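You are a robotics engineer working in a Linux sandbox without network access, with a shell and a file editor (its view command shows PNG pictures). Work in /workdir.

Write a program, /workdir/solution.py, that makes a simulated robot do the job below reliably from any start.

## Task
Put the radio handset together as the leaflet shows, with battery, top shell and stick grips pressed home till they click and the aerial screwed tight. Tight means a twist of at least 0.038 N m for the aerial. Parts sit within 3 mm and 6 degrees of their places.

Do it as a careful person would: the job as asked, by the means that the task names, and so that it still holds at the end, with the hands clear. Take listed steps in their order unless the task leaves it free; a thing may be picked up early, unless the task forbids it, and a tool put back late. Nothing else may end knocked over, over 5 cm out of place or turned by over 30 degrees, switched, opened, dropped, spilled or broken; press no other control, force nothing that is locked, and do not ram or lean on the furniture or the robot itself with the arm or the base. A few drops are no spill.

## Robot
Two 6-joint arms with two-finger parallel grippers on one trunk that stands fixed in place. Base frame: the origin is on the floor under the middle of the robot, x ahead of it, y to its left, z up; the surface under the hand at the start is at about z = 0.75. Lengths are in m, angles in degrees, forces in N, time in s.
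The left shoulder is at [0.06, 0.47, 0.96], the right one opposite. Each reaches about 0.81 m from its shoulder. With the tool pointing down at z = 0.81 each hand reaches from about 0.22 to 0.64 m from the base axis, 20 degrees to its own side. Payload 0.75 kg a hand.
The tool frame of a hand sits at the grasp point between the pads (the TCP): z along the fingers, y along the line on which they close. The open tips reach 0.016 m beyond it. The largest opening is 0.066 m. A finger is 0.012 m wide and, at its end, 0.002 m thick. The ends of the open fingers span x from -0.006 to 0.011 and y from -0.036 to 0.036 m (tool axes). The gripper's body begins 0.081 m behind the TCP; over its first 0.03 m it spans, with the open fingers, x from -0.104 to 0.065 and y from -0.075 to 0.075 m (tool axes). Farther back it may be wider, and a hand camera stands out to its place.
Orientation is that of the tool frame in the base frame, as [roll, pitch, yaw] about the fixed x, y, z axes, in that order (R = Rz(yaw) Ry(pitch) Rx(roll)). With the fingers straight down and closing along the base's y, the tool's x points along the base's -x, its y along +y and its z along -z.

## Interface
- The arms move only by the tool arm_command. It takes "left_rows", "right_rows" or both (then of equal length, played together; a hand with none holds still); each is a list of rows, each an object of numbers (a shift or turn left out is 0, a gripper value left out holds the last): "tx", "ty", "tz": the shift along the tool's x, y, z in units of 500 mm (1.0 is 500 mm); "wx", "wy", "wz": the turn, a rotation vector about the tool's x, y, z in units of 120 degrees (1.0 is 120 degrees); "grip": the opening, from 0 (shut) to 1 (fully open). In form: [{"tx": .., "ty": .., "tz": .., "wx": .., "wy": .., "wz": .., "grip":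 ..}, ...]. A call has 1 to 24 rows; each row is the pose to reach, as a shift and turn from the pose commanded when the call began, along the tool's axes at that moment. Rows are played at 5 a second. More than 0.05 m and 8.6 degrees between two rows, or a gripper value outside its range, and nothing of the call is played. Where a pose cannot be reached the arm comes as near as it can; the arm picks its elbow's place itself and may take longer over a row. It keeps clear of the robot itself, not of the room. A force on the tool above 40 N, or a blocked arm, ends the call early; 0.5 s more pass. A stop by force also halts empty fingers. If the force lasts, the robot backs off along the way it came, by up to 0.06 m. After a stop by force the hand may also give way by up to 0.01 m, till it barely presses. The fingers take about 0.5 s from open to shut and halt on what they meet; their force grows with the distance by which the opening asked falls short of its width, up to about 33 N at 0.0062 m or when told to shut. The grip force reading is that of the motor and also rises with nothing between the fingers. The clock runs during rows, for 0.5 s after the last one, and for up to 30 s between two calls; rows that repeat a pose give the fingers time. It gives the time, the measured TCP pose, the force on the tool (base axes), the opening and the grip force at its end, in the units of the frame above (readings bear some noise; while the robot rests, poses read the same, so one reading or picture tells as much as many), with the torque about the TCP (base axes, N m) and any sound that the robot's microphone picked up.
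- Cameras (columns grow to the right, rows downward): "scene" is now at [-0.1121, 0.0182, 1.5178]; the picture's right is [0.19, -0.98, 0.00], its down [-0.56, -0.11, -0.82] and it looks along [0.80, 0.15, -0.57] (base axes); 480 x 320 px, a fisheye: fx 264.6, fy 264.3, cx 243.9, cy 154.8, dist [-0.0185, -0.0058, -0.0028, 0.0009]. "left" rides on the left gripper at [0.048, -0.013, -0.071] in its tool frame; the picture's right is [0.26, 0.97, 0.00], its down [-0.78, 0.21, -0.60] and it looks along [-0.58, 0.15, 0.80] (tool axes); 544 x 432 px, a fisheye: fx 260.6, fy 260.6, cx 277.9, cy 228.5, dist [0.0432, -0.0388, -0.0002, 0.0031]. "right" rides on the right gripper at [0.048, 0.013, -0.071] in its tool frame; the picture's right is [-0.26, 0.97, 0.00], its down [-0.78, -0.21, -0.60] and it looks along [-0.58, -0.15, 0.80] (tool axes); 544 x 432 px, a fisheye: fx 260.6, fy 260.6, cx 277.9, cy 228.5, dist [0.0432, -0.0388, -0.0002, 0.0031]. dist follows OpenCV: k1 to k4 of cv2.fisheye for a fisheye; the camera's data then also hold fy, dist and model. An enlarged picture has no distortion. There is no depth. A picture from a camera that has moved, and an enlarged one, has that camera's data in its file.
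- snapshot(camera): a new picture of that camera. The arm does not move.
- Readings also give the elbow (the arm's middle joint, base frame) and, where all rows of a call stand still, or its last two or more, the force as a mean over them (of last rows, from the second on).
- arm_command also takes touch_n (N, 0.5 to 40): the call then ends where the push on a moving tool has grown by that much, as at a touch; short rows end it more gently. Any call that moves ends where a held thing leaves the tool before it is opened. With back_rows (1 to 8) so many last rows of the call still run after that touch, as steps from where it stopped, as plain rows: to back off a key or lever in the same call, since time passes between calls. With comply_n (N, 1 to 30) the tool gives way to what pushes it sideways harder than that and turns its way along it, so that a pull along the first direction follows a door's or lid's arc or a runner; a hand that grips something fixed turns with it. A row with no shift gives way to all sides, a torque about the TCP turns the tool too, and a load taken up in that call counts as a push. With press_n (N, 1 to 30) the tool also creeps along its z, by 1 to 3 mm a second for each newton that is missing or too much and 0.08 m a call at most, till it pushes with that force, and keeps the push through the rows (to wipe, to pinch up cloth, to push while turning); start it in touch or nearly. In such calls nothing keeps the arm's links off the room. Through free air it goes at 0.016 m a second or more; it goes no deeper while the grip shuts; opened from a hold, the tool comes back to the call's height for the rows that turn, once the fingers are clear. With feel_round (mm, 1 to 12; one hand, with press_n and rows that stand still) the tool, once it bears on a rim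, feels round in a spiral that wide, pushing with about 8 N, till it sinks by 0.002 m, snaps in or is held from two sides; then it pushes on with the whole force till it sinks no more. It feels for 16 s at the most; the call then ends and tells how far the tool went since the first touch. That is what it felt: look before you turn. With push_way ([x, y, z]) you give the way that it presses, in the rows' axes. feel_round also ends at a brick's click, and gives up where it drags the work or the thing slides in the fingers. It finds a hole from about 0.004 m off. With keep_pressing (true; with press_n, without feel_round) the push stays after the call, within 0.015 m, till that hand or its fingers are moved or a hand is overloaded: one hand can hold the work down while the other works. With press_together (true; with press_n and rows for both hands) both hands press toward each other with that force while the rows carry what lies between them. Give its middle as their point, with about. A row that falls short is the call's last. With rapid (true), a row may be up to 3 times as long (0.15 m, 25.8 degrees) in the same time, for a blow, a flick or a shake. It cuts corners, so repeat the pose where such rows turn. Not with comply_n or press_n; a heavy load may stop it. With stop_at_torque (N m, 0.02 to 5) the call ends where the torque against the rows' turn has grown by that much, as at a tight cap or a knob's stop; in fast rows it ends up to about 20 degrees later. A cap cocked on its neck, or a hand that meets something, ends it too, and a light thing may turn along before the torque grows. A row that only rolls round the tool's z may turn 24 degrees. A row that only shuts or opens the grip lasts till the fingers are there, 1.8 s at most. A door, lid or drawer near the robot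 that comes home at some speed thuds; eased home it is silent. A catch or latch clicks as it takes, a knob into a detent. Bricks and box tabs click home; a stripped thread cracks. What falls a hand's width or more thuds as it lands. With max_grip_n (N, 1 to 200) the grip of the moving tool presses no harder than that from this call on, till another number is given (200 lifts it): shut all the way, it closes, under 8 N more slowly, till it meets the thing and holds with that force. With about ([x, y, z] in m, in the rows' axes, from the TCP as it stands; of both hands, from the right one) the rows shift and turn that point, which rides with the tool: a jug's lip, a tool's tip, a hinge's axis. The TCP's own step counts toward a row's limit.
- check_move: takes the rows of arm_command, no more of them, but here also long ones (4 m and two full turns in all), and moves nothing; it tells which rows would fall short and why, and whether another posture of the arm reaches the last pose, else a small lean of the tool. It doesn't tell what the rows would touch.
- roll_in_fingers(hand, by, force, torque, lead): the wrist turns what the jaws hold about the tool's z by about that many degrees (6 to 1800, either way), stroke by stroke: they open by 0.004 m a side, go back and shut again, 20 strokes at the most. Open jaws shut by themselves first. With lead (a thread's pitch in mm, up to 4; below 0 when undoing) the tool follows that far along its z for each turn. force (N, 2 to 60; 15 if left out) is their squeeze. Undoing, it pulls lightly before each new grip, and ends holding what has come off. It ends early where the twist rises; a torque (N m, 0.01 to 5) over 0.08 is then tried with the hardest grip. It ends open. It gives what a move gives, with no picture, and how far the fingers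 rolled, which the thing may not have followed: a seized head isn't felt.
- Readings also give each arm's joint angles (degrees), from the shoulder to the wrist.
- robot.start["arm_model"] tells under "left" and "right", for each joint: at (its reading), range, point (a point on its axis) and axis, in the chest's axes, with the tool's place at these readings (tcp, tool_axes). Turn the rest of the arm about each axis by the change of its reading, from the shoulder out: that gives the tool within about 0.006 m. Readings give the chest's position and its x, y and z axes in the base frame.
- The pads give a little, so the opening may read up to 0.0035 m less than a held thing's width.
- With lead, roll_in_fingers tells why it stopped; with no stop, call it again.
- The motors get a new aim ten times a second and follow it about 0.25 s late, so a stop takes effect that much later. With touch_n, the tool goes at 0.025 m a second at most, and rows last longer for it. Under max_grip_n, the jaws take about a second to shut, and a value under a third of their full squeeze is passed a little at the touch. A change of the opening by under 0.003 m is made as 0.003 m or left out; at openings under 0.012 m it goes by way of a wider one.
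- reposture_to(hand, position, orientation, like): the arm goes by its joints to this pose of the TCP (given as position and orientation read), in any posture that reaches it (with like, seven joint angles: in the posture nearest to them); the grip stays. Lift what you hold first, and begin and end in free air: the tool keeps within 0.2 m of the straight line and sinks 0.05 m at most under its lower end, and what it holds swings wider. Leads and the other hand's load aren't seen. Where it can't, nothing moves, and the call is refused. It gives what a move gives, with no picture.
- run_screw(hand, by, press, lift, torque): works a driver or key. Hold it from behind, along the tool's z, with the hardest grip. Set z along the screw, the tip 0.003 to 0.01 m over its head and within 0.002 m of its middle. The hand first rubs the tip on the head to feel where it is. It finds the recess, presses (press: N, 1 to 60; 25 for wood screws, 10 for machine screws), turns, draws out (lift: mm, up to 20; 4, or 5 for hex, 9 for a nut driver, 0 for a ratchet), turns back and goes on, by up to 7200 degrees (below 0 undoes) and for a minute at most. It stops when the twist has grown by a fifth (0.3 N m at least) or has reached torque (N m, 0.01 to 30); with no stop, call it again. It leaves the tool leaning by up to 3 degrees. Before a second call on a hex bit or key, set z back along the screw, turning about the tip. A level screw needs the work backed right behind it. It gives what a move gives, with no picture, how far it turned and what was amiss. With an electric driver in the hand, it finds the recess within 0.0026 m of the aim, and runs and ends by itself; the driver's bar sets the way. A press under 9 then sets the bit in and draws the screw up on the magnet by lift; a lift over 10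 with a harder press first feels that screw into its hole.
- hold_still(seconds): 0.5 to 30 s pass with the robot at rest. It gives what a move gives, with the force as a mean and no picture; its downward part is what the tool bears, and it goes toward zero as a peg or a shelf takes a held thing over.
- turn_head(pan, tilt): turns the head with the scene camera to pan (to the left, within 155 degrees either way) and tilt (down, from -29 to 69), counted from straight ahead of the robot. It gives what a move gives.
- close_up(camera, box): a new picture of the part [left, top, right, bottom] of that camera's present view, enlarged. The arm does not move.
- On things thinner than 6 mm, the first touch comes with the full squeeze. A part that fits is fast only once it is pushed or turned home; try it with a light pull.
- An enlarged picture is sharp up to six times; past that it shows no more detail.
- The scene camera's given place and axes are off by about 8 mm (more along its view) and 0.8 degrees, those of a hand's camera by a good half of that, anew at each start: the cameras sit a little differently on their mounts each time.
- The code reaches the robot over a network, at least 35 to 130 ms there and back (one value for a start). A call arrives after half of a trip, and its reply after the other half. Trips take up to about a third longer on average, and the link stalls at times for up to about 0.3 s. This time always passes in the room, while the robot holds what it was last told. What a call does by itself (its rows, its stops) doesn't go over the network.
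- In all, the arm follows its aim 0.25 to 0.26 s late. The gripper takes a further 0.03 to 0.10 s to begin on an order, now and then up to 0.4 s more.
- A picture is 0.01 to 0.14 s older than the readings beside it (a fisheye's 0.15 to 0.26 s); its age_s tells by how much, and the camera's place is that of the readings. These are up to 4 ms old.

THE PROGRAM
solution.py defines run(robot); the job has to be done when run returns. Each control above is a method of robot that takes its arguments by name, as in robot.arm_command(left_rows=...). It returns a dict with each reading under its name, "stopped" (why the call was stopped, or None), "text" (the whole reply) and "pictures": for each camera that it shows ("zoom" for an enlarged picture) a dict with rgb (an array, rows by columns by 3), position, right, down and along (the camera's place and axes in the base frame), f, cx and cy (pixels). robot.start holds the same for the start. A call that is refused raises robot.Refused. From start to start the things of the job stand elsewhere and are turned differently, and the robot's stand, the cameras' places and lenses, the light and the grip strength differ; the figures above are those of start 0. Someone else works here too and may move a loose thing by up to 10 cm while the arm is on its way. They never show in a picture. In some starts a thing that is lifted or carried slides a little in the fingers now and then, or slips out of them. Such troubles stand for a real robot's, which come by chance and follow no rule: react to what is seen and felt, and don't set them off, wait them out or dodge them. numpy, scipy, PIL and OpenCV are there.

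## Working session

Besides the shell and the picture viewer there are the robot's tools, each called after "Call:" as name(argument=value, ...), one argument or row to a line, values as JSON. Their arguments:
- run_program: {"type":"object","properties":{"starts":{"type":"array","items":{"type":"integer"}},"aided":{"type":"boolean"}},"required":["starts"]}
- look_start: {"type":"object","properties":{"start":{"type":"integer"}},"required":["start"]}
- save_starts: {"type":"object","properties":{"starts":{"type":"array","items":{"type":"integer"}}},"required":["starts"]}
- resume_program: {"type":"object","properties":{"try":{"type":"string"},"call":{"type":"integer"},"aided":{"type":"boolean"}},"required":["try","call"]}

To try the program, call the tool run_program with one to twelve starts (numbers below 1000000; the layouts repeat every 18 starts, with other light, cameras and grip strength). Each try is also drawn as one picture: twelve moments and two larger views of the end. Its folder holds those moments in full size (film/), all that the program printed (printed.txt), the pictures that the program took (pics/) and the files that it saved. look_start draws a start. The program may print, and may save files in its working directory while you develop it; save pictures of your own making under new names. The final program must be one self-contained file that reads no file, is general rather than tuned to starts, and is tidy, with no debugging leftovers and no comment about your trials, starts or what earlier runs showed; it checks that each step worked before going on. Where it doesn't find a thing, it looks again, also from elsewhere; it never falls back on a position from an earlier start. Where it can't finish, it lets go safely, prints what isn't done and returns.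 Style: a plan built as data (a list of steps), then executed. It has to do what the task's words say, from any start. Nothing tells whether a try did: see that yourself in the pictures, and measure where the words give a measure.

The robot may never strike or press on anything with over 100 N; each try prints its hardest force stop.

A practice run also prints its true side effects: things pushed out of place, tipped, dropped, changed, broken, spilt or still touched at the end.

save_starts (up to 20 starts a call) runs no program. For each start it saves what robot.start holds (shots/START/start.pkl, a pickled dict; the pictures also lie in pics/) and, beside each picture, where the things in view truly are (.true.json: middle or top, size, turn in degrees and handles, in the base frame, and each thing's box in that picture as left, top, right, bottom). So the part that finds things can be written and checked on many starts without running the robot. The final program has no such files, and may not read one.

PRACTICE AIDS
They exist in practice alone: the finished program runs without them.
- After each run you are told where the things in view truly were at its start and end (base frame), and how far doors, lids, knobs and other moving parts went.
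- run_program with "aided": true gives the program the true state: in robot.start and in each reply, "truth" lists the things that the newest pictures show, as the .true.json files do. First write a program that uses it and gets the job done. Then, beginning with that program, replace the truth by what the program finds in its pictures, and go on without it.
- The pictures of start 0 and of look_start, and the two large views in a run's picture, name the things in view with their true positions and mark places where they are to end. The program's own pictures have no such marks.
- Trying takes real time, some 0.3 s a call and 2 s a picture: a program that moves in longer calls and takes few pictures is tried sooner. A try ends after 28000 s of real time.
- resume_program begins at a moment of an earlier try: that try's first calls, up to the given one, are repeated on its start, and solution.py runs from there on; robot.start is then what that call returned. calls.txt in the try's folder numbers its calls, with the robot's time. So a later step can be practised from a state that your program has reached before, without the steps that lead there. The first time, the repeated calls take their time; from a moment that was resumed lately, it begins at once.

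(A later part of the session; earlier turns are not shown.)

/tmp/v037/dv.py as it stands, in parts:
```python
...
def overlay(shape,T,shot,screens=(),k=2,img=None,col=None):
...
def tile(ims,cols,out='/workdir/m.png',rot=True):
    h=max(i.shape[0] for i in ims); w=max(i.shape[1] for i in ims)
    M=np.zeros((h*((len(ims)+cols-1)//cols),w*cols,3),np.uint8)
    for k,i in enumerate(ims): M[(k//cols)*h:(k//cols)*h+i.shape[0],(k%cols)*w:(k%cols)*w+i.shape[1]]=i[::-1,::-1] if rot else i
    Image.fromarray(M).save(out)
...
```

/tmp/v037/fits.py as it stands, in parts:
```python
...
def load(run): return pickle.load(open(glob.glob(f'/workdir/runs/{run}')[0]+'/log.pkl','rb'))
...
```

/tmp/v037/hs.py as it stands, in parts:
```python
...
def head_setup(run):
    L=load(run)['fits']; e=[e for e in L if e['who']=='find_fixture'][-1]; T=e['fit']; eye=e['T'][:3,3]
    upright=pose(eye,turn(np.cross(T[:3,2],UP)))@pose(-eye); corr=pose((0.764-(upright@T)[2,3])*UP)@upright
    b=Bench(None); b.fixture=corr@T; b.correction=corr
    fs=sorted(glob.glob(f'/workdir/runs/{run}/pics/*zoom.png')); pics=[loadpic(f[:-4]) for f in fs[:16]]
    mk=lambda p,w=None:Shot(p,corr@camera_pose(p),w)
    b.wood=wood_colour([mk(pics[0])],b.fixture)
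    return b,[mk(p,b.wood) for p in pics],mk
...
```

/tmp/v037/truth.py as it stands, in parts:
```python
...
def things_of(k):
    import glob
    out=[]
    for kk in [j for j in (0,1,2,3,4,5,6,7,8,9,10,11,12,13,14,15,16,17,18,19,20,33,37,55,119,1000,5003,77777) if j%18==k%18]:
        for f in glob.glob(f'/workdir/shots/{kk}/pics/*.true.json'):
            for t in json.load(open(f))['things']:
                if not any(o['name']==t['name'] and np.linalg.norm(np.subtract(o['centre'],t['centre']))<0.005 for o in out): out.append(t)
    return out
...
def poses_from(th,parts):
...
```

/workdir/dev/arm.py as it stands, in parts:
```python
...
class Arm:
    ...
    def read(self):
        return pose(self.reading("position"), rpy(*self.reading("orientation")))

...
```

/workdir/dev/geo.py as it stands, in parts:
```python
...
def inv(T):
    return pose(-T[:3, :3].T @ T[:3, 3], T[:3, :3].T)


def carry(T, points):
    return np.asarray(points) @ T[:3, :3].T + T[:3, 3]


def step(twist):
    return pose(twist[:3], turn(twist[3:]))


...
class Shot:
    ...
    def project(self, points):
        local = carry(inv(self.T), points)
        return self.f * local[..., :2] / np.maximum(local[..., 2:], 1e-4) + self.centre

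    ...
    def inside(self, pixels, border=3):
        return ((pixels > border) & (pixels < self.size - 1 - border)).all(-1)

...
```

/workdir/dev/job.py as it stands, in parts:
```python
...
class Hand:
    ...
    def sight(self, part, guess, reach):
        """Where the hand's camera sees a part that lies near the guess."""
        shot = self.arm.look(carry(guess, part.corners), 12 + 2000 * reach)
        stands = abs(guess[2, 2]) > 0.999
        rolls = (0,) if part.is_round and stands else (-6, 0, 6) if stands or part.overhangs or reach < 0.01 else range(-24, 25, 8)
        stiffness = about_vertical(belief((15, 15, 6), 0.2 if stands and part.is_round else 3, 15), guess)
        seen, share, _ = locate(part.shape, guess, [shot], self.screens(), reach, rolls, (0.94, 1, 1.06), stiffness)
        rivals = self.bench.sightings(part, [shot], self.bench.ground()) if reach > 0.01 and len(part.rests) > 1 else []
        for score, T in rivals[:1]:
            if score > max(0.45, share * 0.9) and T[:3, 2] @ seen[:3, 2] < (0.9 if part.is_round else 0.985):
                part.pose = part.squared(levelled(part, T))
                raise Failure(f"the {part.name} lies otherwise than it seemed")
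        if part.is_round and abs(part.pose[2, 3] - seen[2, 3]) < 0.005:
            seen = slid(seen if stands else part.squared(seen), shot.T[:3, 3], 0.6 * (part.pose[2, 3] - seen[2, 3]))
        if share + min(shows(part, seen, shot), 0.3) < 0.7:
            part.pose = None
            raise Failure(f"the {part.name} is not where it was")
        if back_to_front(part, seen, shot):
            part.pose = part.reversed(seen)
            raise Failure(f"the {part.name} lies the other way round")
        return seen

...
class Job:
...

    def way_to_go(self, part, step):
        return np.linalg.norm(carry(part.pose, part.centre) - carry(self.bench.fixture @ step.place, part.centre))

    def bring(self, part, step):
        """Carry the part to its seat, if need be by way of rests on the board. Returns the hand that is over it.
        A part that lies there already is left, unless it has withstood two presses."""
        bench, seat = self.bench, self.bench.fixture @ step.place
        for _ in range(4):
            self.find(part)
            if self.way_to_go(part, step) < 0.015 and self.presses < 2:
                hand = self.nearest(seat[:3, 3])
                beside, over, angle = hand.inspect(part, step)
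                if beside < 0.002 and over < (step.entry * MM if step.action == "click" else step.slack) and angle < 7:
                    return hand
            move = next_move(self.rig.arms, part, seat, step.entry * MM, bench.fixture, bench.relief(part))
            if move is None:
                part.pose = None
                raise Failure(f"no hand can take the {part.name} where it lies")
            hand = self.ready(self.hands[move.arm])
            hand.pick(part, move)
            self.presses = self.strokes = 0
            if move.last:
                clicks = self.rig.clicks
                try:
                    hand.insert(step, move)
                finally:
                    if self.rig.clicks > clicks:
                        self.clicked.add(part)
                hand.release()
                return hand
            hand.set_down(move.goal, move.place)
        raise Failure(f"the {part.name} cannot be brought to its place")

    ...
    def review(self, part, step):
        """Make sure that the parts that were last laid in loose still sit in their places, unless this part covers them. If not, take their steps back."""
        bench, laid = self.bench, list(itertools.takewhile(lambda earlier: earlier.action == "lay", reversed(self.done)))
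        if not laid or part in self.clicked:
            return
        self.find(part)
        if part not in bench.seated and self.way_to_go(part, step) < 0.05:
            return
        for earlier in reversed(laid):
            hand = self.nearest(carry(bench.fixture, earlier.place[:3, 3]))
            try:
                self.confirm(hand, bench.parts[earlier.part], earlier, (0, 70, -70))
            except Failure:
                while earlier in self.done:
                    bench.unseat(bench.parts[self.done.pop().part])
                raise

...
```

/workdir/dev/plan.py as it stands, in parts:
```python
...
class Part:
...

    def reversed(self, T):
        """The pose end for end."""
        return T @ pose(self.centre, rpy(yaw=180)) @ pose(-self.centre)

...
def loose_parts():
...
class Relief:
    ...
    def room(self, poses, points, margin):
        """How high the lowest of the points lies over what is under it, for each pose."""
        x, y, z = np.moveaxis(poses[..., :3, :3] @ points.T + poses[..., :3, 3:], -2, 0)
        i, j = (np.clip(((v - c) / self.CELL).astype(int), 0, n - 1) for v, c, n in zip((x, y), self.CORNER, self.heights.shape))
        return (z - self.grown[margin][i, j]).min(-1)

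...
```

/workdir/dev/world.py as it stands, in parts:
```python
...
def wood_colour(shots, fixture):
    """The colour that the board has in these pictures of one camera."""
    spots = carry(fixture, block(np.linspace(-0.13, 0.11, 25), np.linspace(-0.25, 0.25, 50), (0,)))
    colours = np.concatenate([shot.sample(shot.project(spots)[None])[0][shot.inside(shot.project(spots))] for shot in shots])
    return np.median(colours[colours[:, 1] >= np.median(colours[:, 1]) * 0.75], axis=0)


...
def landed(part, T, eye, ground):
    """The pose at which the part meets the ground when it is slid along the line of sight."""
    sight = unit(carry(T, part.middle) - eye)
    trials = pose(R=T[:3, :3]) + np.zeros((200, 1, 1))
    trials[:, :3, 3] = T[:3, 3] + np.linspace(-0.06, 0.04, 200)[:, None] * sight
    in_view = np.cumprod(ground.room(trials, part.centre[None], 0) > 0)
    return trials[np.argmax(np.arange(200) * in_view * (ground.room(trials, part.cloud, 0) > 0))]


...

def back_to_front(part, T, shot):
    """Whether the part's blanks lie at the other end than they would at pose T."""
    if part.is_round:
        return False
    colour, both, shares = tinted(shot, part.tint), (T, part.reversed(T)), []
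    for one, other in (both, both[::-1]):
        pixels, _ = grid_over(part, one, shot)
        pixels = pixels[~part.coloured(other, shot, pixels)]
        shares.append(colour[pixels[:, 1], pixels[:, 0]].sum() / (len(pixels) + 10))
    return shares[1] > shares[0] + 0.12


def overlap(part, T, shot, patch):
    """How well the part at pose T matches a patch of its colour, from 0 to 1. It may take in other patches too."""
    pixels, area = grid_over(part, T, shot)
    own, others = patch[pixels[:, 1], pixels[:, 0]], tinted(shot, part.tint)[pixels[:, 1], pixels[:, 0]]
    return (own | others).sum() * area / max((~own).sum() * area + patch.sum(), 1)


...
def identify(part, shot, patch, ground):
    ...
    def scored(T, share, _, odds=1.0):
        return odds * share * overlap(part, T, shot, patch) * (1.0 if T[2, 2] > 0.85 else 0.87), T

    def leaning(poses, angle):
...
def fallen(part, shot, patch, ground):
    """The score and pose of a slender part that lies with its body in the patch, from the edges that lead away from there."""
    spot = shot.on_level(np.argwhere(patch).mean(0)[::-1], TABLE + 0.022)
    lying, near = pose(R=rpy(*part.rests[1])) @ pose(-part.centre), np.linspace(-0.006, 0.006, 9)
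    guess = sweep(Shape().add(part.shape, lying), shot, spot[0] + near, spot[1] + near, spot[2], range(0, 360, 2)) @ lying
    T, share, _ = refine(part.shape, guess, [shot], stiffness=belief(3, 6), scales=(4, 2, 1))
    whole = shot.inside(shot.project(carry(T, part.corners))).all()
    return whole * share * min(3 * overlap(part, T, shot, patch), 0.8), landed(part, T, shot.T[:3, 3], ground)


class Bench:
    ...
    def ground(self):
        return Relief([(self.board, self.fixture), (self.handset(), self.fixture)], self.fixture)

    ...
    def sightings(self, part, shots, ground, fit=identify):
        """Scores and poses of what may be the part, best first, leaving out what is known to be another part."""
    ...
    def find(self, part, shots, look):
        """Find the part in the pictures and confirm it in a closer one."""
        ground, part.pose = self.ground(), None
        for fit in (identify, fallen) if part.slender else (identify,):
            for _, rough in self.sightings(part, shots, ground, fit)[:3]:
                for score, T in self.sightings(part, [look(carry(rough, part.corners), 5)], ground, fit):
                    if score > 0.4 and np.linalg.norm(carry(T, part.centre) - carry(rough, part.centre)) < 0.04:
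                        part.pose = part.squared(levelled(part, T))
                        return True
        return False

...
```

Call:
run_program(
  starts=[408,409,410,411,412,413,414,415],
)

```text
start 408: the program ran to its end; ended at 270 s after 116 calls; force stops 0; side effects: none; picture: runs/039_start408/film.png
truly, at the start (base frame, m): circuit board middle [0.45, 0.12, 0.786], turned -90.0 degrees; lamp button middle [0.309, -0.021, 0.773], turned 132.0 degrees; block battery middle [0.354, 0.141, 0.773], turned 14.0 degrees; top shell middle [0.47, -0.29, 0.771], turned -96.0 degrees; stick grip middle [0.305, 0.152, 0.773], turned 79.0 degrees; stick grip middle [0.394, -0.318, 0.759], turned 100.0 degrees; aerial middle [0.375, -0.272, 0.822], turned -90.0 degrees; lower shell middle [0.415, -0.05, 0.781], turned -90.0 degrees; handset job board middle [0.405, -0.05, 0.761], turned -90.0 degrees; radio handset leaflet middle [0.675, 0.318, 0.883], turned -90.0 degrees; artificial plant middle [0.633, -0.116, 0.781], turned -129.0 degrees; plush flower middle [0.642, -0.249, 0.768]
truly, at the end (base frame, m): circuit board middle [0.45, 0.12, 0.786], turned -90.0 degrees; lamp button middle [0.308, -0.02, 0.773], turned 132.0 degrees; block battery middle [0.415, -0.001, 0.776], turned -91.0 degrees; top shell middle [0.47, -0.29, 0.771], turned -96.0 degrees; stick grip middle [0.305, 0.152, 0.773], turned 79.0 degrees; stick grip middle [0.394, -0.318, 0.759], turned 100.0 degrees; aerial middle [0.375, -0.272, 0.822], turned -90.0 degrees
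truly, parts that move: light button slides from 0 (shut) to 3 (open) mm: -0 at the start, -0 to -0 on the way, -0 at the end
click battery: practice drop
click battery: practice drop
The handset is put together.

start 409: the program ran to its end; ended at 263 s after 117 calls; force stops 0; side effects: none; picture: runs/039_start409/film.png
truly, at the start (base frame, m): circuit board middle [0.4, 0.12, 0.786], turned -90.0 degrees; lamp button middle [0.298, -0.284, 0.773], turned 80.0 degrees; block battery middle [0.445, -0.113, 0.773], turned 40.0 degrees; top shell middle [0.402, -0.312, 0.771], turned 71.0 degrees; stick grip middle [0.499, -0.245, 0.759], turned -9.0 degrees; stick grip middle [0.255, -0.157, 0.773], turned -168.0 degrees; aerial middle [0.325, -0.272, 0.822], turned -90.0 degrees; lower shell middle [0.365, -0.05, 0.781], turned -90.0 degrees; handset job board middle [0.355, -0.05, 0.761], turned -90.0 degrees; plush flower middle [0.592, -0.249, 0.768]; artificial plant middle [0.583, -0.116, 0.781], turned -129.0 degrees; striped plush pig middle [0.684, -0.251, 0.776]; drive stick middle [0.712, -0.304, 0.787], turned to -0.0 degrees (shut 0.0, open 25.0); radio car middle [0.739, -0.447, 0.777], turned 72.0 degrees; remote control middle [0.74, -0.271, 0.761], turned -136.0 degrees; front wheels middle [0.755, -0.397, 0.765], turned to 0.0 degrees (shut 0.0, open 360.0)
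truly, at the end (base frame, m): circuit board middle [0.4, 0.12, 0.786], turned -90.0 degrees; lamp button middle [0.298, -0.284, 0.773], turned 80.0 degrees; block battery middle [0.365, -0.001, 0.776], turned -89.0 degrees; top shell middle [0.402, -0.312, 0.771], turned 71.0 degrees; stick grip middle [0.499, -0.245, 0.759], turned -9.0 degrees; stick grip middle [0.255, -0.157, 0.773], turned -168.0 degrees; aerial middle [0.325, -0.272, 0.822], turned -90.0 degrees
truly, parts that move: drive stick turns from 0 (shut) to 25 (open) degrees: -0 at the start, -0 to -0 on the way, -0 at the end; front wheels turns from 0 (shut) to 360 (open) degrees: 0 at the start, 0 to 0 on the way, 0 at the end
click battery: practice drop
click battery: practice drop
The handset is put together.

start 410: the program ran to its end; ended at 240 s after 103 calls; force stops 0; side effects: none; picture: runs/039_start410/film.png
truly, at the start (base frame, m): circuit board middle [0.4, 0.27, 0.786], turned -90.0 degrees; lamp button middle [0.25, -0.021, 0.773], turned 110.0 degrees; block battery middle [0.507, 0.177, 0.759], turned -128.0 degrees; top shell middle [0.43, -0.072, 0.771], turned -90.0 degrees; stick grip middle [0.424, -0.177, 0.759], turned 79.0 degrees; stick grip middle [0.35, -0.044, 0.773], turned 99.0 degrees; aerial middle [0.325, -0.122, 0.822], turned -90.0 degrees; lower shell middle [0.365, 0.1, 0.781], turned -90.0 degrees; handset job board middle [0.355, 0.1, 0.761], turned -90.0 degrees; plush flower middle [0.592, -0.099, 0.768]; artificial plant middle [0.583, 0.034, 0.781], turned -129.0 degrees; radio handset leaflet middle [0.605, 0.493, 0.883], turned -89.0 degrees; striped plush pig middle [0.684, -0.101, 0.776]
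truly, at the end (base frame, m): circuit board middle [0.4, 0.27, 0.786], turned -90.0 degrees; lamp button middle [0.25, -0.021, 0.773], turned 110.0 degrees; block battery middle [0.365, 0.149, 0.776], turned -90.0 degrees; top shell middle [0.43, -0.072, 0.771], turned -90.0 degrees; stick grip middle [0.424, -0.177, 0.759], turned 79.0 degrees; stick grip middle [0.35, -0.044, 0.773], turned 99.0 degrees; aerial middle [0.325, -0.122, 0.822], turned -90.0 degrees; radio handset leaflet middle [0.605, 0.493, 0.883], turned -89.0 degrees
click battery: practice drop
click battery: practice drop
The handset is put together.

start 411: the program ran to its end; ended at 358 s after 151 calls; force stops 0; side effects: none; picture: runs/039_start411/film.png
truly, at the start (base frame, m): circuit board middle [0.5, 0.12, 0.786], turned -90.0 degrees; lamp button middle [0.415, 0.045, 0.773], turned 18.0 degrees; block battery middle [0.421, 0.105, 0.773], turned -117.0 degrees; top shell middle [0.548, -0.329, 0.764], turned 42.0 degrees; stick grip middle [0.404, -0.124, 0.773], turned -158.0 degrees; stick grip middle [0.336, 0.082, 0.773], turned 62.0 degrees; aerial middle [0.425, -0.272, 0.822], turned -90.0 degrees; lower shell middle [0.465, -0.05, 0.781], turned -90.0 degrees; handset job board middle [0.455, -0.05, 0.761], turned -90.0 degrees; plush flower middle [0.692, -0.249, 0.768]; artificial plant middle [0.683, -0.116, 0.781], turned -129.0 degrees
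truly, at the end (base frame, m): circuit board middle [0.5, 0.12, 0.786], turned -90.0 degrees; lamp button middle [0.415, 0.045, 0.773], turned 18.0 degrees; block battery middle [0.465, -0.001, 0.776], turned -90.0 degrees; top shell middle [0.548, -0.329, 0.764], turned 42.0 degrees; stick grip middle [0.404, -0.124, 0.773], turned -158.0 degrees; stick grip middle [0.336, 0.082, 0.773], turned 62.0 degrees; aerial middle [0.425, -0.272, 0.822], turned -90.0 degrees
truly, parts that move: drive stick turns from 0 (shut) to 25 (open) degrees: -0 at the start, -0 to -0 on the way, -0 at the end
click battery: practice drop
click battery: practice drop
The handset is put together.

start 412: the program ran to its end; ended at 474 s after 195 calls; force stops 0; side effects: none; picture: runs/039_start412/film.png
truly, at the start (base frame, m): circuit board middle [0.4, 0.22, 0.786], turned -90.0 degrees; lamp button middle [0.375, -0.056, 0.773], turned -157.0 degrees; block battery middle [0.466, 0.26, 0.773], turned 24.0 degrees; top shell middle [0.43, -0.122, 0.771], turned -90.0 degrees; stick grip middle [0.39, -0.251, 0.759], turned -169.0 degrees; stick grip middle [0.495, -0.196, 0.759], turned 25.0 degrees; aerial middle [0.325, -0.172, 0.822], turned -90.0 degrees; lower shell middle [0.365, 0.05, 0.781], turned -90.0 degrees; handset job board middle [0.355, 0.05, 0.761], turned -90.0 degrees; plush flower middle [0.592, -0.149, 0.768]; artificial plant middle [0.583, -0.016, 0.781], turned -129.0 degrees; striped plush pig middle [0.684, -0.151, 0.776]; drive stick middle [0.712, -0.204, 0.787], turned to -0.0 degrees (shut 0.0, open 25.0)
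truly, at the end (base frame, m): circuit board middle [0.4, 0.22, 0.786], turned -90.0 degrees; lamp button middle [0.375, -0.056, 0.773], turned -157.0 degrees; block battery middle [0.365, 0.099, 0.776], turned -89.0 degrees; top shell middle [0.43, -0.122, 0.771], turned -90.0 degrees; stick grip middle [0.39, -0.251, 0.759], turned -169.0 degrees; stick grip middle [0.495, -0.196, 0.759], turned 25.0 degrees; aerial middle [0.325, -0.172, 0.822], turned -90.0 degrees; radio handset leaflet middle [0.613, 0.453, 0.883], turned -88.0 degrees
truly, parts that move: drive stick turns from 0 (shut) to 25 (open) degrees: -0 at the start, -0 to -0 on the way, -0 at the end
click battery: the battery lies otherwise than it seemed
click battery: the battery is not where it was
click battery: practice drop
click battery: practice drop
click battery: the battery lies otherwise than it seemed
click battery: the fingers did not close on the battery
solution.py:1856: UserWarning: Gimbal lock detected. Setting third angle to zero since it is not possible to uniquely determine all angles.
  hand.set_down(move.goal, move.place)
The handset is put together.

start 413: the program ran to its end; ended at 309 s after 133 calls; force stops 0; side effects: none; picture: runs/039_start413/film.png
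truly, at the start (base frame, m): circuit board middle [0.4, 0.22, 0.786], turned -90.0 degrees; lamp button middle [0.304, -0.112, 0.773], turned -51.0 degrees; block battery middle [0.257, 0.04, 0.773], turned -95.0 degrees; top shell middle [0.413, -0.143, 0.771], turned -56.0 degrees; stick grip middle [0.278, -0.007, 0.773], turned -177.0 degrees; stick grip middle [0.373, -0.252, 0.759], turned -137.0 degrees; aerial middle [0.325, -0.172, 0.822], turned -90.0 degrees; lower shell middle [0.365, 0.05, 0.781], turned -90.0 degrees; handset job board middle [0.355, 0.05, 0.761], turned -90.0 degrees; artificial plant middle [0.583, -0.016, 0.781], turned -129.0 degrees; radio handset leaflet middle [0.644, 0.457, 0.883], turned -90.0 degrees; plush flower middle [0.592, -0.149, 0.768]
truly, at the end (base frame, m): circuit board middle [0.4, 0.22, 0.786], turned -90.0 degrees; lamp button middle [0.304, -0.112, 0.773], turned -51.0 degrees; block battery middle [0.365, 0.099, 0.776], turned -89.0 degrees; top shell middle [0.413, -0.143, 0.771], turned -56.0 degrees; stick grip middle [0.278, -0.007, 0.773], turned -177.0 degrees; stick grip middle [0.373, -0.252, 0.759], turned -137.0 degrees; aerial middle [0.325, -0.172, 0.822], turned -90.0 degrees
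click battery: practice drop
click battery: practice drop
click battery: the battery lies the other way round
The handset is put together.

start 414: the program ran to its end; ended at 246 s after 120 calls; force stops 0; side effects: none; picture: runs/039_start414/film.png
truly, at the start (base frame, m): circuit board middle [0.4, 0.27, 0.786], turned -90.0 degrees; lamp button middle [0.435, 0.037, 0.773], turned -41.0 degrees; block battery middle [0.47, 0.216, 0.773], turned 151.0 degrees; top shell middle [0.279, 0.073, 0.771], turned -97.0 degrees; stick grip middle [0.365, -0.207, 0.759], turned -38.0 degrees; stick grip middle [0.25, -0.073, 0.773], turned 30.0 degrees; aerial middle [0.325, -0.122, 0.822], turned -90.0 degrees; lower shell middle [0.365, 0.1, 0.781], turned -90.0 degrees; handset job board middle [0.355, 0.1, 0.761], turned -90.0 degrees; plush flower middle [0.592, -0.099, 0.768]; artificial plant middle [0.583, 0.034, 0.781], turned -129.0 degrees; striped plush pig middle [0.684, -0.101, 0.776]; drive stick middle [0.712, -0.154, 0.787], turned to -0.0 degrees (shut 0.0, open 25.0); radio handset leaflet middle [0.638, 0.502, 0.883], turned -89.0 degrees; remote control middle [0.74, -0.121, 0.761], turned -136.0 degrees
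truly, at the end (base frame, m): circuit board middle [0.4, 0.27, 0.786], turned -90.0 degrees; lamp button middle [0.435, 0.037, 0.773], turned -41.0 degrees; block battery middle [0.365, 0.149, 0.776], turned -90.0 degrees; top shell middle [0.279, 0.073, 0.771], turned -97.0 degrees; stick grip middle [0.365, -0.207, 0.759], turned -38.0 degrees; stick grip middle [0.25, -0.073, 0.773], turned 30.0 degrees; aerial middle [0.325, -0.122, 0.822], turned -90.0 degrees
truly, parts that move: drive stick turns from 0 (shut) to 25 (open) degrees: -0 at the start, -0 to -0 on the way, -0 at the end
click battery: practice drop
click battery: practice drop
The handset is put together.

start 415: the program ran to its end; ended at 281 s after 122 calls; force stops 0; side effects: none; picture: runs/039_start415/film.png
truly, at the start (base frame, m): circuit board middle [0.4, 0.17, 0.786], turned -90.0 degrees; lamp button middle [0.501, 0.084, 0.756], turned 88.0 degrees; block battery middle [0.305, 0.21, 0.773], turned 31.0 degrees; top shell middle [0.407, -0.226, 0.771], turned -76.0 degrees; stick grip middle [0.245, 0.173, 0.773], turned -68.0 degrees; stick grip middle [0.269, -0.134, 0.773], turned -164.0 degrees; aerial middle [0.325, -0.222, 0.822], turned -90.0 degrees; radio handset leaflet middle [0.612, 0.369, 0.883], turned -91.0 degrees; lower shell middle [0.365, 0.0, 0.781], turned -90.0 degrees; handset job board middle [0.355, 0.0, 0.761], turned -90.0 degrees; artificial plant middle [0.583, -0.066, 0.781], turned -129.0 degrees; plush flower middle [0.592, -0.199, 0.768]
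truly, at the end (base frame, m): circuit board middle [0.4, 0.17, 0.786], turned -90.0 degrees; lamp button middle [0.501, 0.084, 0.756], turned 88.0 degrees; block battery middle [0.365, 0.049, 0.776], turned -90.0 degrees; top shell middle [0.407, -0.226, 0.771], turned -76.0 degrees; stick grip middle [0.245, 0.173, 0.773], turned -68.0 degrees; stick grip middle [0.269, -0.134, 0.773], turned -164.0 degrees; aerial middle [0.325, -0.222, 0.822], turned -90.0 degrees; radio handset leaflet middle [0.612, 0.369, 0.883], turned -91.0 degrees
click battery: practice drop
click battery: practice drop
The handset is put together.
```

```bash
cd /workdir/dev; g() { grep -E "find battery|MOVE|DROP|FAILURE|goal|sight|grip 0|thud" /workdir/runs/039_start$1/log.txt | cut -c1-125 | head -$2; }; g 412 36; grep -h "cpu" /workdir/runs/039_start409/log.txt
```

```text
  12.2  find battery (array([101.1, 210.1,   0.6]), array([ -0. ,   0. , 114.1]))
  67.9  MOVE left True 0.1 lean 5 5
  74.4   fit 7 sight 0.70 [ 1.9 -0.  -1.4  0.3  0.4  0.1]
  74.4   FAILURE the battery lies otherwise than it seemed @ sight pick new
  84.7  MOVE left True 0.2 lean 12 5
  89.6   fit 8 sight 0.28 [-14.8 -19.4   0.7  -2.9  -1.2  -8.6]
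  89.6   FAILURE the battery is not where it was @ sight pick new
  98.4  find battery (array([101.1, 210.1,   0.7]), array([ -0. ,   0. , 114.1]))
  98.4  MOVE left True 0.1 lean 5 5
 112.4   fit 9 sight 0.70 [ 2.   0.1 -1.6  0.4  0.3  0.1]
 118.2   fit 10 sight 0.63 [-1.1 -0.9 -0.2 -1.   0.5  0.1]
 123.4   grip 0.0 -> 25.3  33.1 N
 125.8  >> DROP 0 [-0.   0.1] True
 133.2   FAILURE practice drop @ pick bring click
 140.6  find battery (array([-5.1, 53.9,  9.8]), array([11.7,  4.5, 67. ]))
 157.3  MOVE left True 1.3 lean 5 10
 163.0   fit 13 sight 0.77 [ 0.2 -0.5 -0.6  0.8  1.4  0. ]
 167.2   fit 14 sight 0.69 [-0.3 -1.1  0.3 -0.  -0.1 -0.1]
 171.2   grip 0.0 -> 25.3  32.9 N
 173.6  >> DROP 0 [0. 0.] True
 179.6   FAILURE practice drop @ pick bring click
 186.8  find battery (array([-12.5, -24.6,  26.2]), array([-145.6,  -90. ,   19.1]))
 186.8  MOVE left False 9.2 lean 45 45
 211.8   fit 15 sight 0.60 [-4.5  6.   7.7 -1.1 -1.3 -1.3]
 214.7   fit 16 sight 0.75 [-2.6  3.1 -4.   0.6 -2.9 -0.6]
 220.2   grip 0.0 -> 47.3  33.2 N
 222.6   goal [-65. 200.   0.] [ 0.  0. 60.] w 0.048
 245.1  MOVE left True 0.0 lean 0 0
 249.9   fit 18 sight 0.68 [-0.7 11.9 -2.5 -0.2 -0.2 -0.9]
 249.9   FAILURE the battery lies otherwise than it seemed @ sight pick new
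 257.6  MOVE left False 10.8 lean 40 50
 274.3   fit 19 sight 0.88 [  1.5 -15.1   2.8  -4.6  -0.5  -0.1]
 278.2   fit 20 sight 0.72 [ 0.7  2.5  2.7 -1.4 -0.1 -0.9]
 286.4   grip 0.0 -> 0.0  23.4 N
 287.6   FAILURE the fingers did not close on the battery @ pick new pick
 298.5  find battery (array([-73.1, 204.7,  17.1]), array([-180. ,    0. ,   58.8]))
  10.8 ===== click battery cpu 4
 103.9 ===== review battery cpu 40
 103.9 ===== click battery cpu 40
 156.9 ===== review battery cpu 55
 156.9 ===== click battery cpu 55
```

```bash
cd /workdir/dev; cat fits.py | head -30; cat > t50.py <<'E'
from hs import *
run='039_start412'; b,shots,mk=head_setup(run); L=load(run)['fits']; p=b.parts['battery']; g=b.ground(); ims=[]
cal=[shot_of(e) for e in L if e['who']=='calibrate']; wood=wood_colour(cal,b.fixture)
for k in (7,9):
    e=L[k]; sh=shot_of(e); sh.wood=wood
    for s,T in b.sightings(p,[sh],g)[:2]:
        print(k,'%.2f'%s,(carry(inv(b.fixture)@T,p.centre)*1e3).round(),Rotation.from_matrix(T[:3,:3]).as_euler('xyz',degrees=True).round())
        ims.append(overlay(p.shape,T,sh,k=1))
tile([cv2.resize(i,(400,400)) for i in ims[:3]],3,rot=False)
E
python3 t50.py
```

```text
from dv import *
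import glob
def load(run): return pickle.load(open(glob.glob(f'/workdir/runs/{run}')[0]+'/log.pkl','rb'))
def unpack(d): s=Shape(); s.__dict__.update(d); return s
def parts_of(e):
    sh=Shot(dict(rgb=cv2.imdecode(e['rgb'],1),f=e['f'],cx=e['cx'],cy=e['cy']),e['T']); return unpack(e['shape']),sh,[(unpack(a),b,c) for a,b,c in e['screens']]
if __name__=='__main__':
    L=load(sys.argv[1])['fits']; ims=[]
    for a in sys.argv[2:]:
        im=None
        for i in a.rstrip('r').split('+'):
            e=L[int(i)]; shape,sh,scr=parts_of(e); im=bright(sh.rgb,0.7) if a.endswith('r') else overlay(shape,e['fit'],sh,scr,k=1,img=im)
        if sh.rgb.shape[0]!=480: im=np.ascontiguousarray(im[::-1,::-1])
        cv2.putText(im,a+' '+e['who'],(3,14),0,0.5,(255,255,0)); ims.append(im)
    tile(ims,min(3,len(ims)),rot=False)Traceback (most recent call last):
  File "/workdir/dev/t50.py", line 3, in <module>
    cal=[shot_of(e) for e in L if e['who']=='calibrate']; wood=wood_colour(cal,b.fixture)
         ^^^^^^^
NameError: name 'shot_of' is not defined
```

```bash
cd /workdir/dev; sed -i '1a shot_of=lambda e:parts_of(e)[1]' t50.py; python3 t50.py
```

```text
7 0.78 [ 31. 194.  19.] [ 6. 24. 93.]
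7 0.54 [100. 212.   9.] [  0.   1. 114.]
9 0.57 [100. 211.   9.] [  0.   0. 114.]
```

View /workdir/m.png

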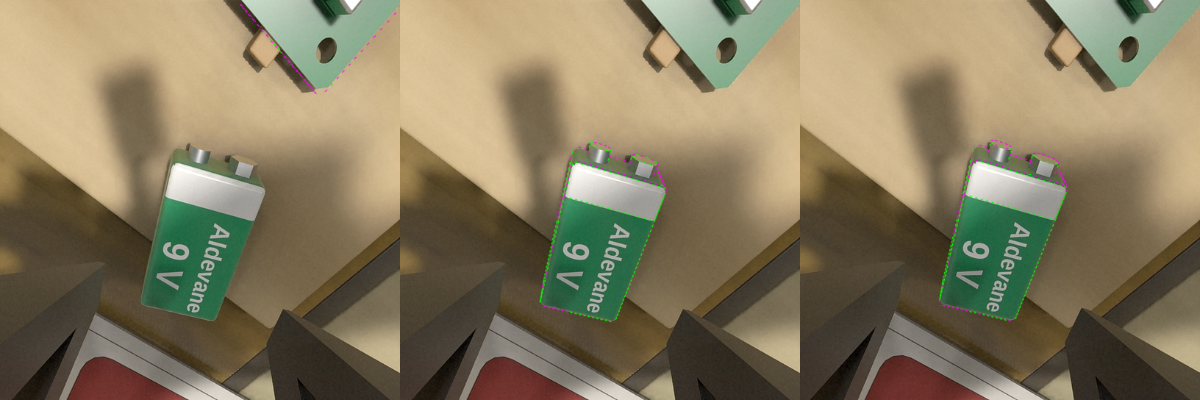

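```bash
cd /workdir/dev; python3 - <<'E'
w=open('world.py').read()
w=w.replace('''        return odds * share * overlap(part, T, shot, patch) * (1.0 if T[2, 2] > 0.85 else 0.87), T
''','''        return odds * share * in_view(part, T, shot) * overlap(part, T, shot, patch) * (1.0 if T[2, 2] > 0.85 else 0.87), T
''')
w=w.replace('''def back_to_front(''','''def in_view(part, T, shot):
    """The share of the part at pose T that lies within the picture."""
    return shot.inside(shot.project(carry(T, part.cloud))).mean()


def back_to_front(''')
w=w.replace('''    whole = shot.inside(shot.project(carry(T, part.corners))).all()
    return whole * share''','''    return (in_view(part, T, shot) == 1) * share''')
w=w.replace("    in_view = np.cumprod(ground.room(trials, part.centre[None], 0) > 0)\n    return trials[np.argmax(np.arange(200) * in_view *","    above = np.cumprod(ground.room(trials, part.centre[None], 0) > 0)\n    return trials[np.argmax(np.arange(200) * above *")
open('world.py','w').write(w)
j=open('job.py').read()
j=j.replace('''        for score, T in rivals[:1]:
            if score''','''        for score, T in [(score, T) for score, T in rivals if part.apart(T, seen) < 0.03][:1]:
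            if score''')
j=j.replace('''    def way_to_go(self, part, step):
        return np.linalg.norm(carry(part.pose, part.centre) - carry(self.bench.fixture @ step.place, part.centre))

''','')
j=j.replace("self.way_to_go(part, step) < 0.015","part.apart(part.pose, seat) < 0.015").replace("self.way_to_go(part, step) < 0.05","part.apart(part.pose, bench.fixture @ step.place) < 0.05")
open('job.py','w').write(j)
w=open('world.py').read()
w=w.replace("np.linalg.norm(carry(T, part.centre) - carry(rough, part.centre)) < 0.04","part.apart(T, rough) < 0.04")
open('world.py','w').write(w)
p=open('plan.py').read()
p=p.replace('''    def reversed(self, T):''','''    def apart(self, A, B):
        return np.linalg.norm(carry(A, self.centre) - carry(B, self.centre))

    def reversed(self, T):''')
open('plan.py','w').write(p)
E
cat > t51.py <<'E'
from hs import *
from truth import things_of,poses_from
import time
for run in sys.argv[1:]:
    b,shots,mk=head_setup(run); k=int(run.split('start')[1]); ref=loose_parts(); F,_=poses_from(things_of(k),ref); g=b.ground(); row=run[-3:]; t=time.time()
    for p in b.parts.values():
        if 'second' in p.name or ref[p.name].pose is None: continue
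        trues=[b.fixture@inv(F)@ref[n].pose for n in ref if n[-4:]==p.name[-4:] and ref[n].pose is not None]
        S=[(s,min(p.apart(T,U) for U in trues)<0.02) for s,T in b.sightings(p,shots[3:5],g)]
        row+=' | %s %.2f/%.2f'%(p.name[:4],max([s for s,ok in S if ok],default=0),max([s for s,ok in S if not ok],default=0))
    print(row,'%.0fs'%(time.time()-t),flush=True)
E
python3 t50.py; R=$(ls /workdir/runs | grep -E "037_|039_start41[0345]|038_start40[1234]"); (python3 t51.py $(echo $R | cut -d' ' -f1-10) > /tmp/a.out 2>&1 &  python3 t51.py $(echo $R | cut -d' ' -f11-) > /tmp/b.out 2>&1; wait); cat /tmp/a.out /tmp/b.out
```

```text
7 0.54 [100. 212.   9.] [  0.   1. 114.]
9 0.57 [100. 211.   9.] [  0.   0. 114.]
306 | batt 0.74/0.38 | circ 0.58/0.00 | lamp 0.62/0.00 | top  0.77/0.21 | firs 0.50/0.21 | aeri 0.58/0.00 20s
307 | batt 0.75/0.37 | circ 0.58/0.00 | lamp 0.51/0.18 | top  0.80/0.20 | firs 0.56/0.31 | aeri 0.71/0.15 27s
309 | batt 0.67/0.38 | circ 0.60/0.00 | lamp 0.61/0.20 | top  0.77/0.00 | firs 0.65/0.31 | aeri 0.68/0.00 28s
310 | batt 0.79/0.36 | circ 0.56/0.00 | lamp 0.59/0.19 | top  0.77/0.00 | firs 0.62/0.33 | aeri 0.64/0.18 26s
315 | batt 0.86/0.39 | circ 0.60/0.00 | lamp 0.59/0.23 | top  0.74/0.20 | firs 0.61/0.37 | aeri 0.70/0.22 26s
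316 | batt 0.66/0.35 | circ 0.59/0.00 | lamp 0.55/0.20 | top  0.83/0.20 | firs 0.60/0.32 | aeri 0.76/0.00 21s
317 | batt 0.85/0.38 | circ 0.56/0.00 | lamp 0.60/0.24 | top  0.72/0.00 | firs 0.63/0.25 | aeri 0.74/0.00 25s
318 | batt 0.75/0.42 | circ 0.60/0.00 | lamp 0.53/0.26 | top  0.79/0.00 | firs 0.60/0.30 | aeri 0.75/0.23 26s
319 | batt 0.72/0.40 | circ 0.65/0.00 | lamp 0.61/0.22 | top  0.78/0.00 | firs 0.55/0.35 | aeri 0.72/0.24 33s
320 | batt 0.69/0.34 | circ 0.61/0.00 | lamp 0.57/0.30 | top  0.85/0.20 | firs 0.58/0.21 | aeri 0.78/0.22 28s
321 | batt 0.80/0.42 | circ 0.59/0.00 | lamp 0.63/0.27 | top  0.78/0.00 | firs 0.65/0.35 | aeri 0.77/0.00 23s
322 | batt 0.74/0.37 | circ 0.61/0.00 | lamp 0.56/0.24 | top  0.87/0.00 | firs 0.56/0.37 | aeri 0.82/0.18 22s
401 | batt 0.70/0.36 | circ 0.56/0.00 | lamp 0.62/0.23 | top  0.85/0.23 | firs 0.51/0.26 | aeri 0.67/0.20 23s
402 | batt 0.61/0.38 | circ 0.56/0.00 | lamp 0.57/0.23 | top  0.77/0.00 | firs 0.59/0.27 | aeri 0.66/0.18 24s
403 | batt 0.70/0.36 | circ 0.57/0.00 | lamp 0.59/0.23 | top  0.71/0.20 | firs 0.62/0.24 | aeri 0.65/0.00 22s
404 | batt 0.81/0.40 | circ 0.64/0.00 | lamp 0.66/0.19 | top  0.85/0.18 | firs 0.55/0.35 | aeri 0.75/0.20 30s
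410 | batt 0.67/0.34 | circ 0.59/0.00 | lamp 0.56/0.28 | top  0.80/0.21 | firs 0.57/0.25 | aeri 0.67/0.16 25s
413 | batt 0.80/0.36 | circ 0.61/0.00 | lamp 0.65/0.27 | top  0.82/0.19 | firs 0.50/0.26 | aeri 0.73/0.15 22s
414 | batt 0.80/0.35 | circ 0.58/0.00 | lamp 0.62/0.22 | top  0.78/0.19 | firs 0.52/0.35 | aeri 0.67/0.15 24s
415 | batt 0.76/0.37 | circ 0.60/0.00 | lamp 0.49/0.25 | top  0.82/0.19 | firs 0.55/0.26 | aeri 0.70/0.00 20s
```

```bash
cd /workdir/dev; cat b; ./b dbg.py; wc -l /workdir/solution.py geo.py shapes.py arm.py plan.py world.py job.py; ls /workdir
```

```text
#!/bin/sh
cd /workdir/dev; python3 build.py geo.py shapes.py arm.py plan.py world.py job.py "$@"; cd /tmp; python3 -c "exec(open('/workdir/solution.py').read())"
  2007 /workdir/solution.py
   414 geo.py
   160 shapes.py
   280 arm.py
   274 plan.py
   244 world.py
   577 job.py
  3956 total
dev
dev_028
m.png
m2.png
m3.png
pics
runs
shots
solution.py
start0
tab.py
```

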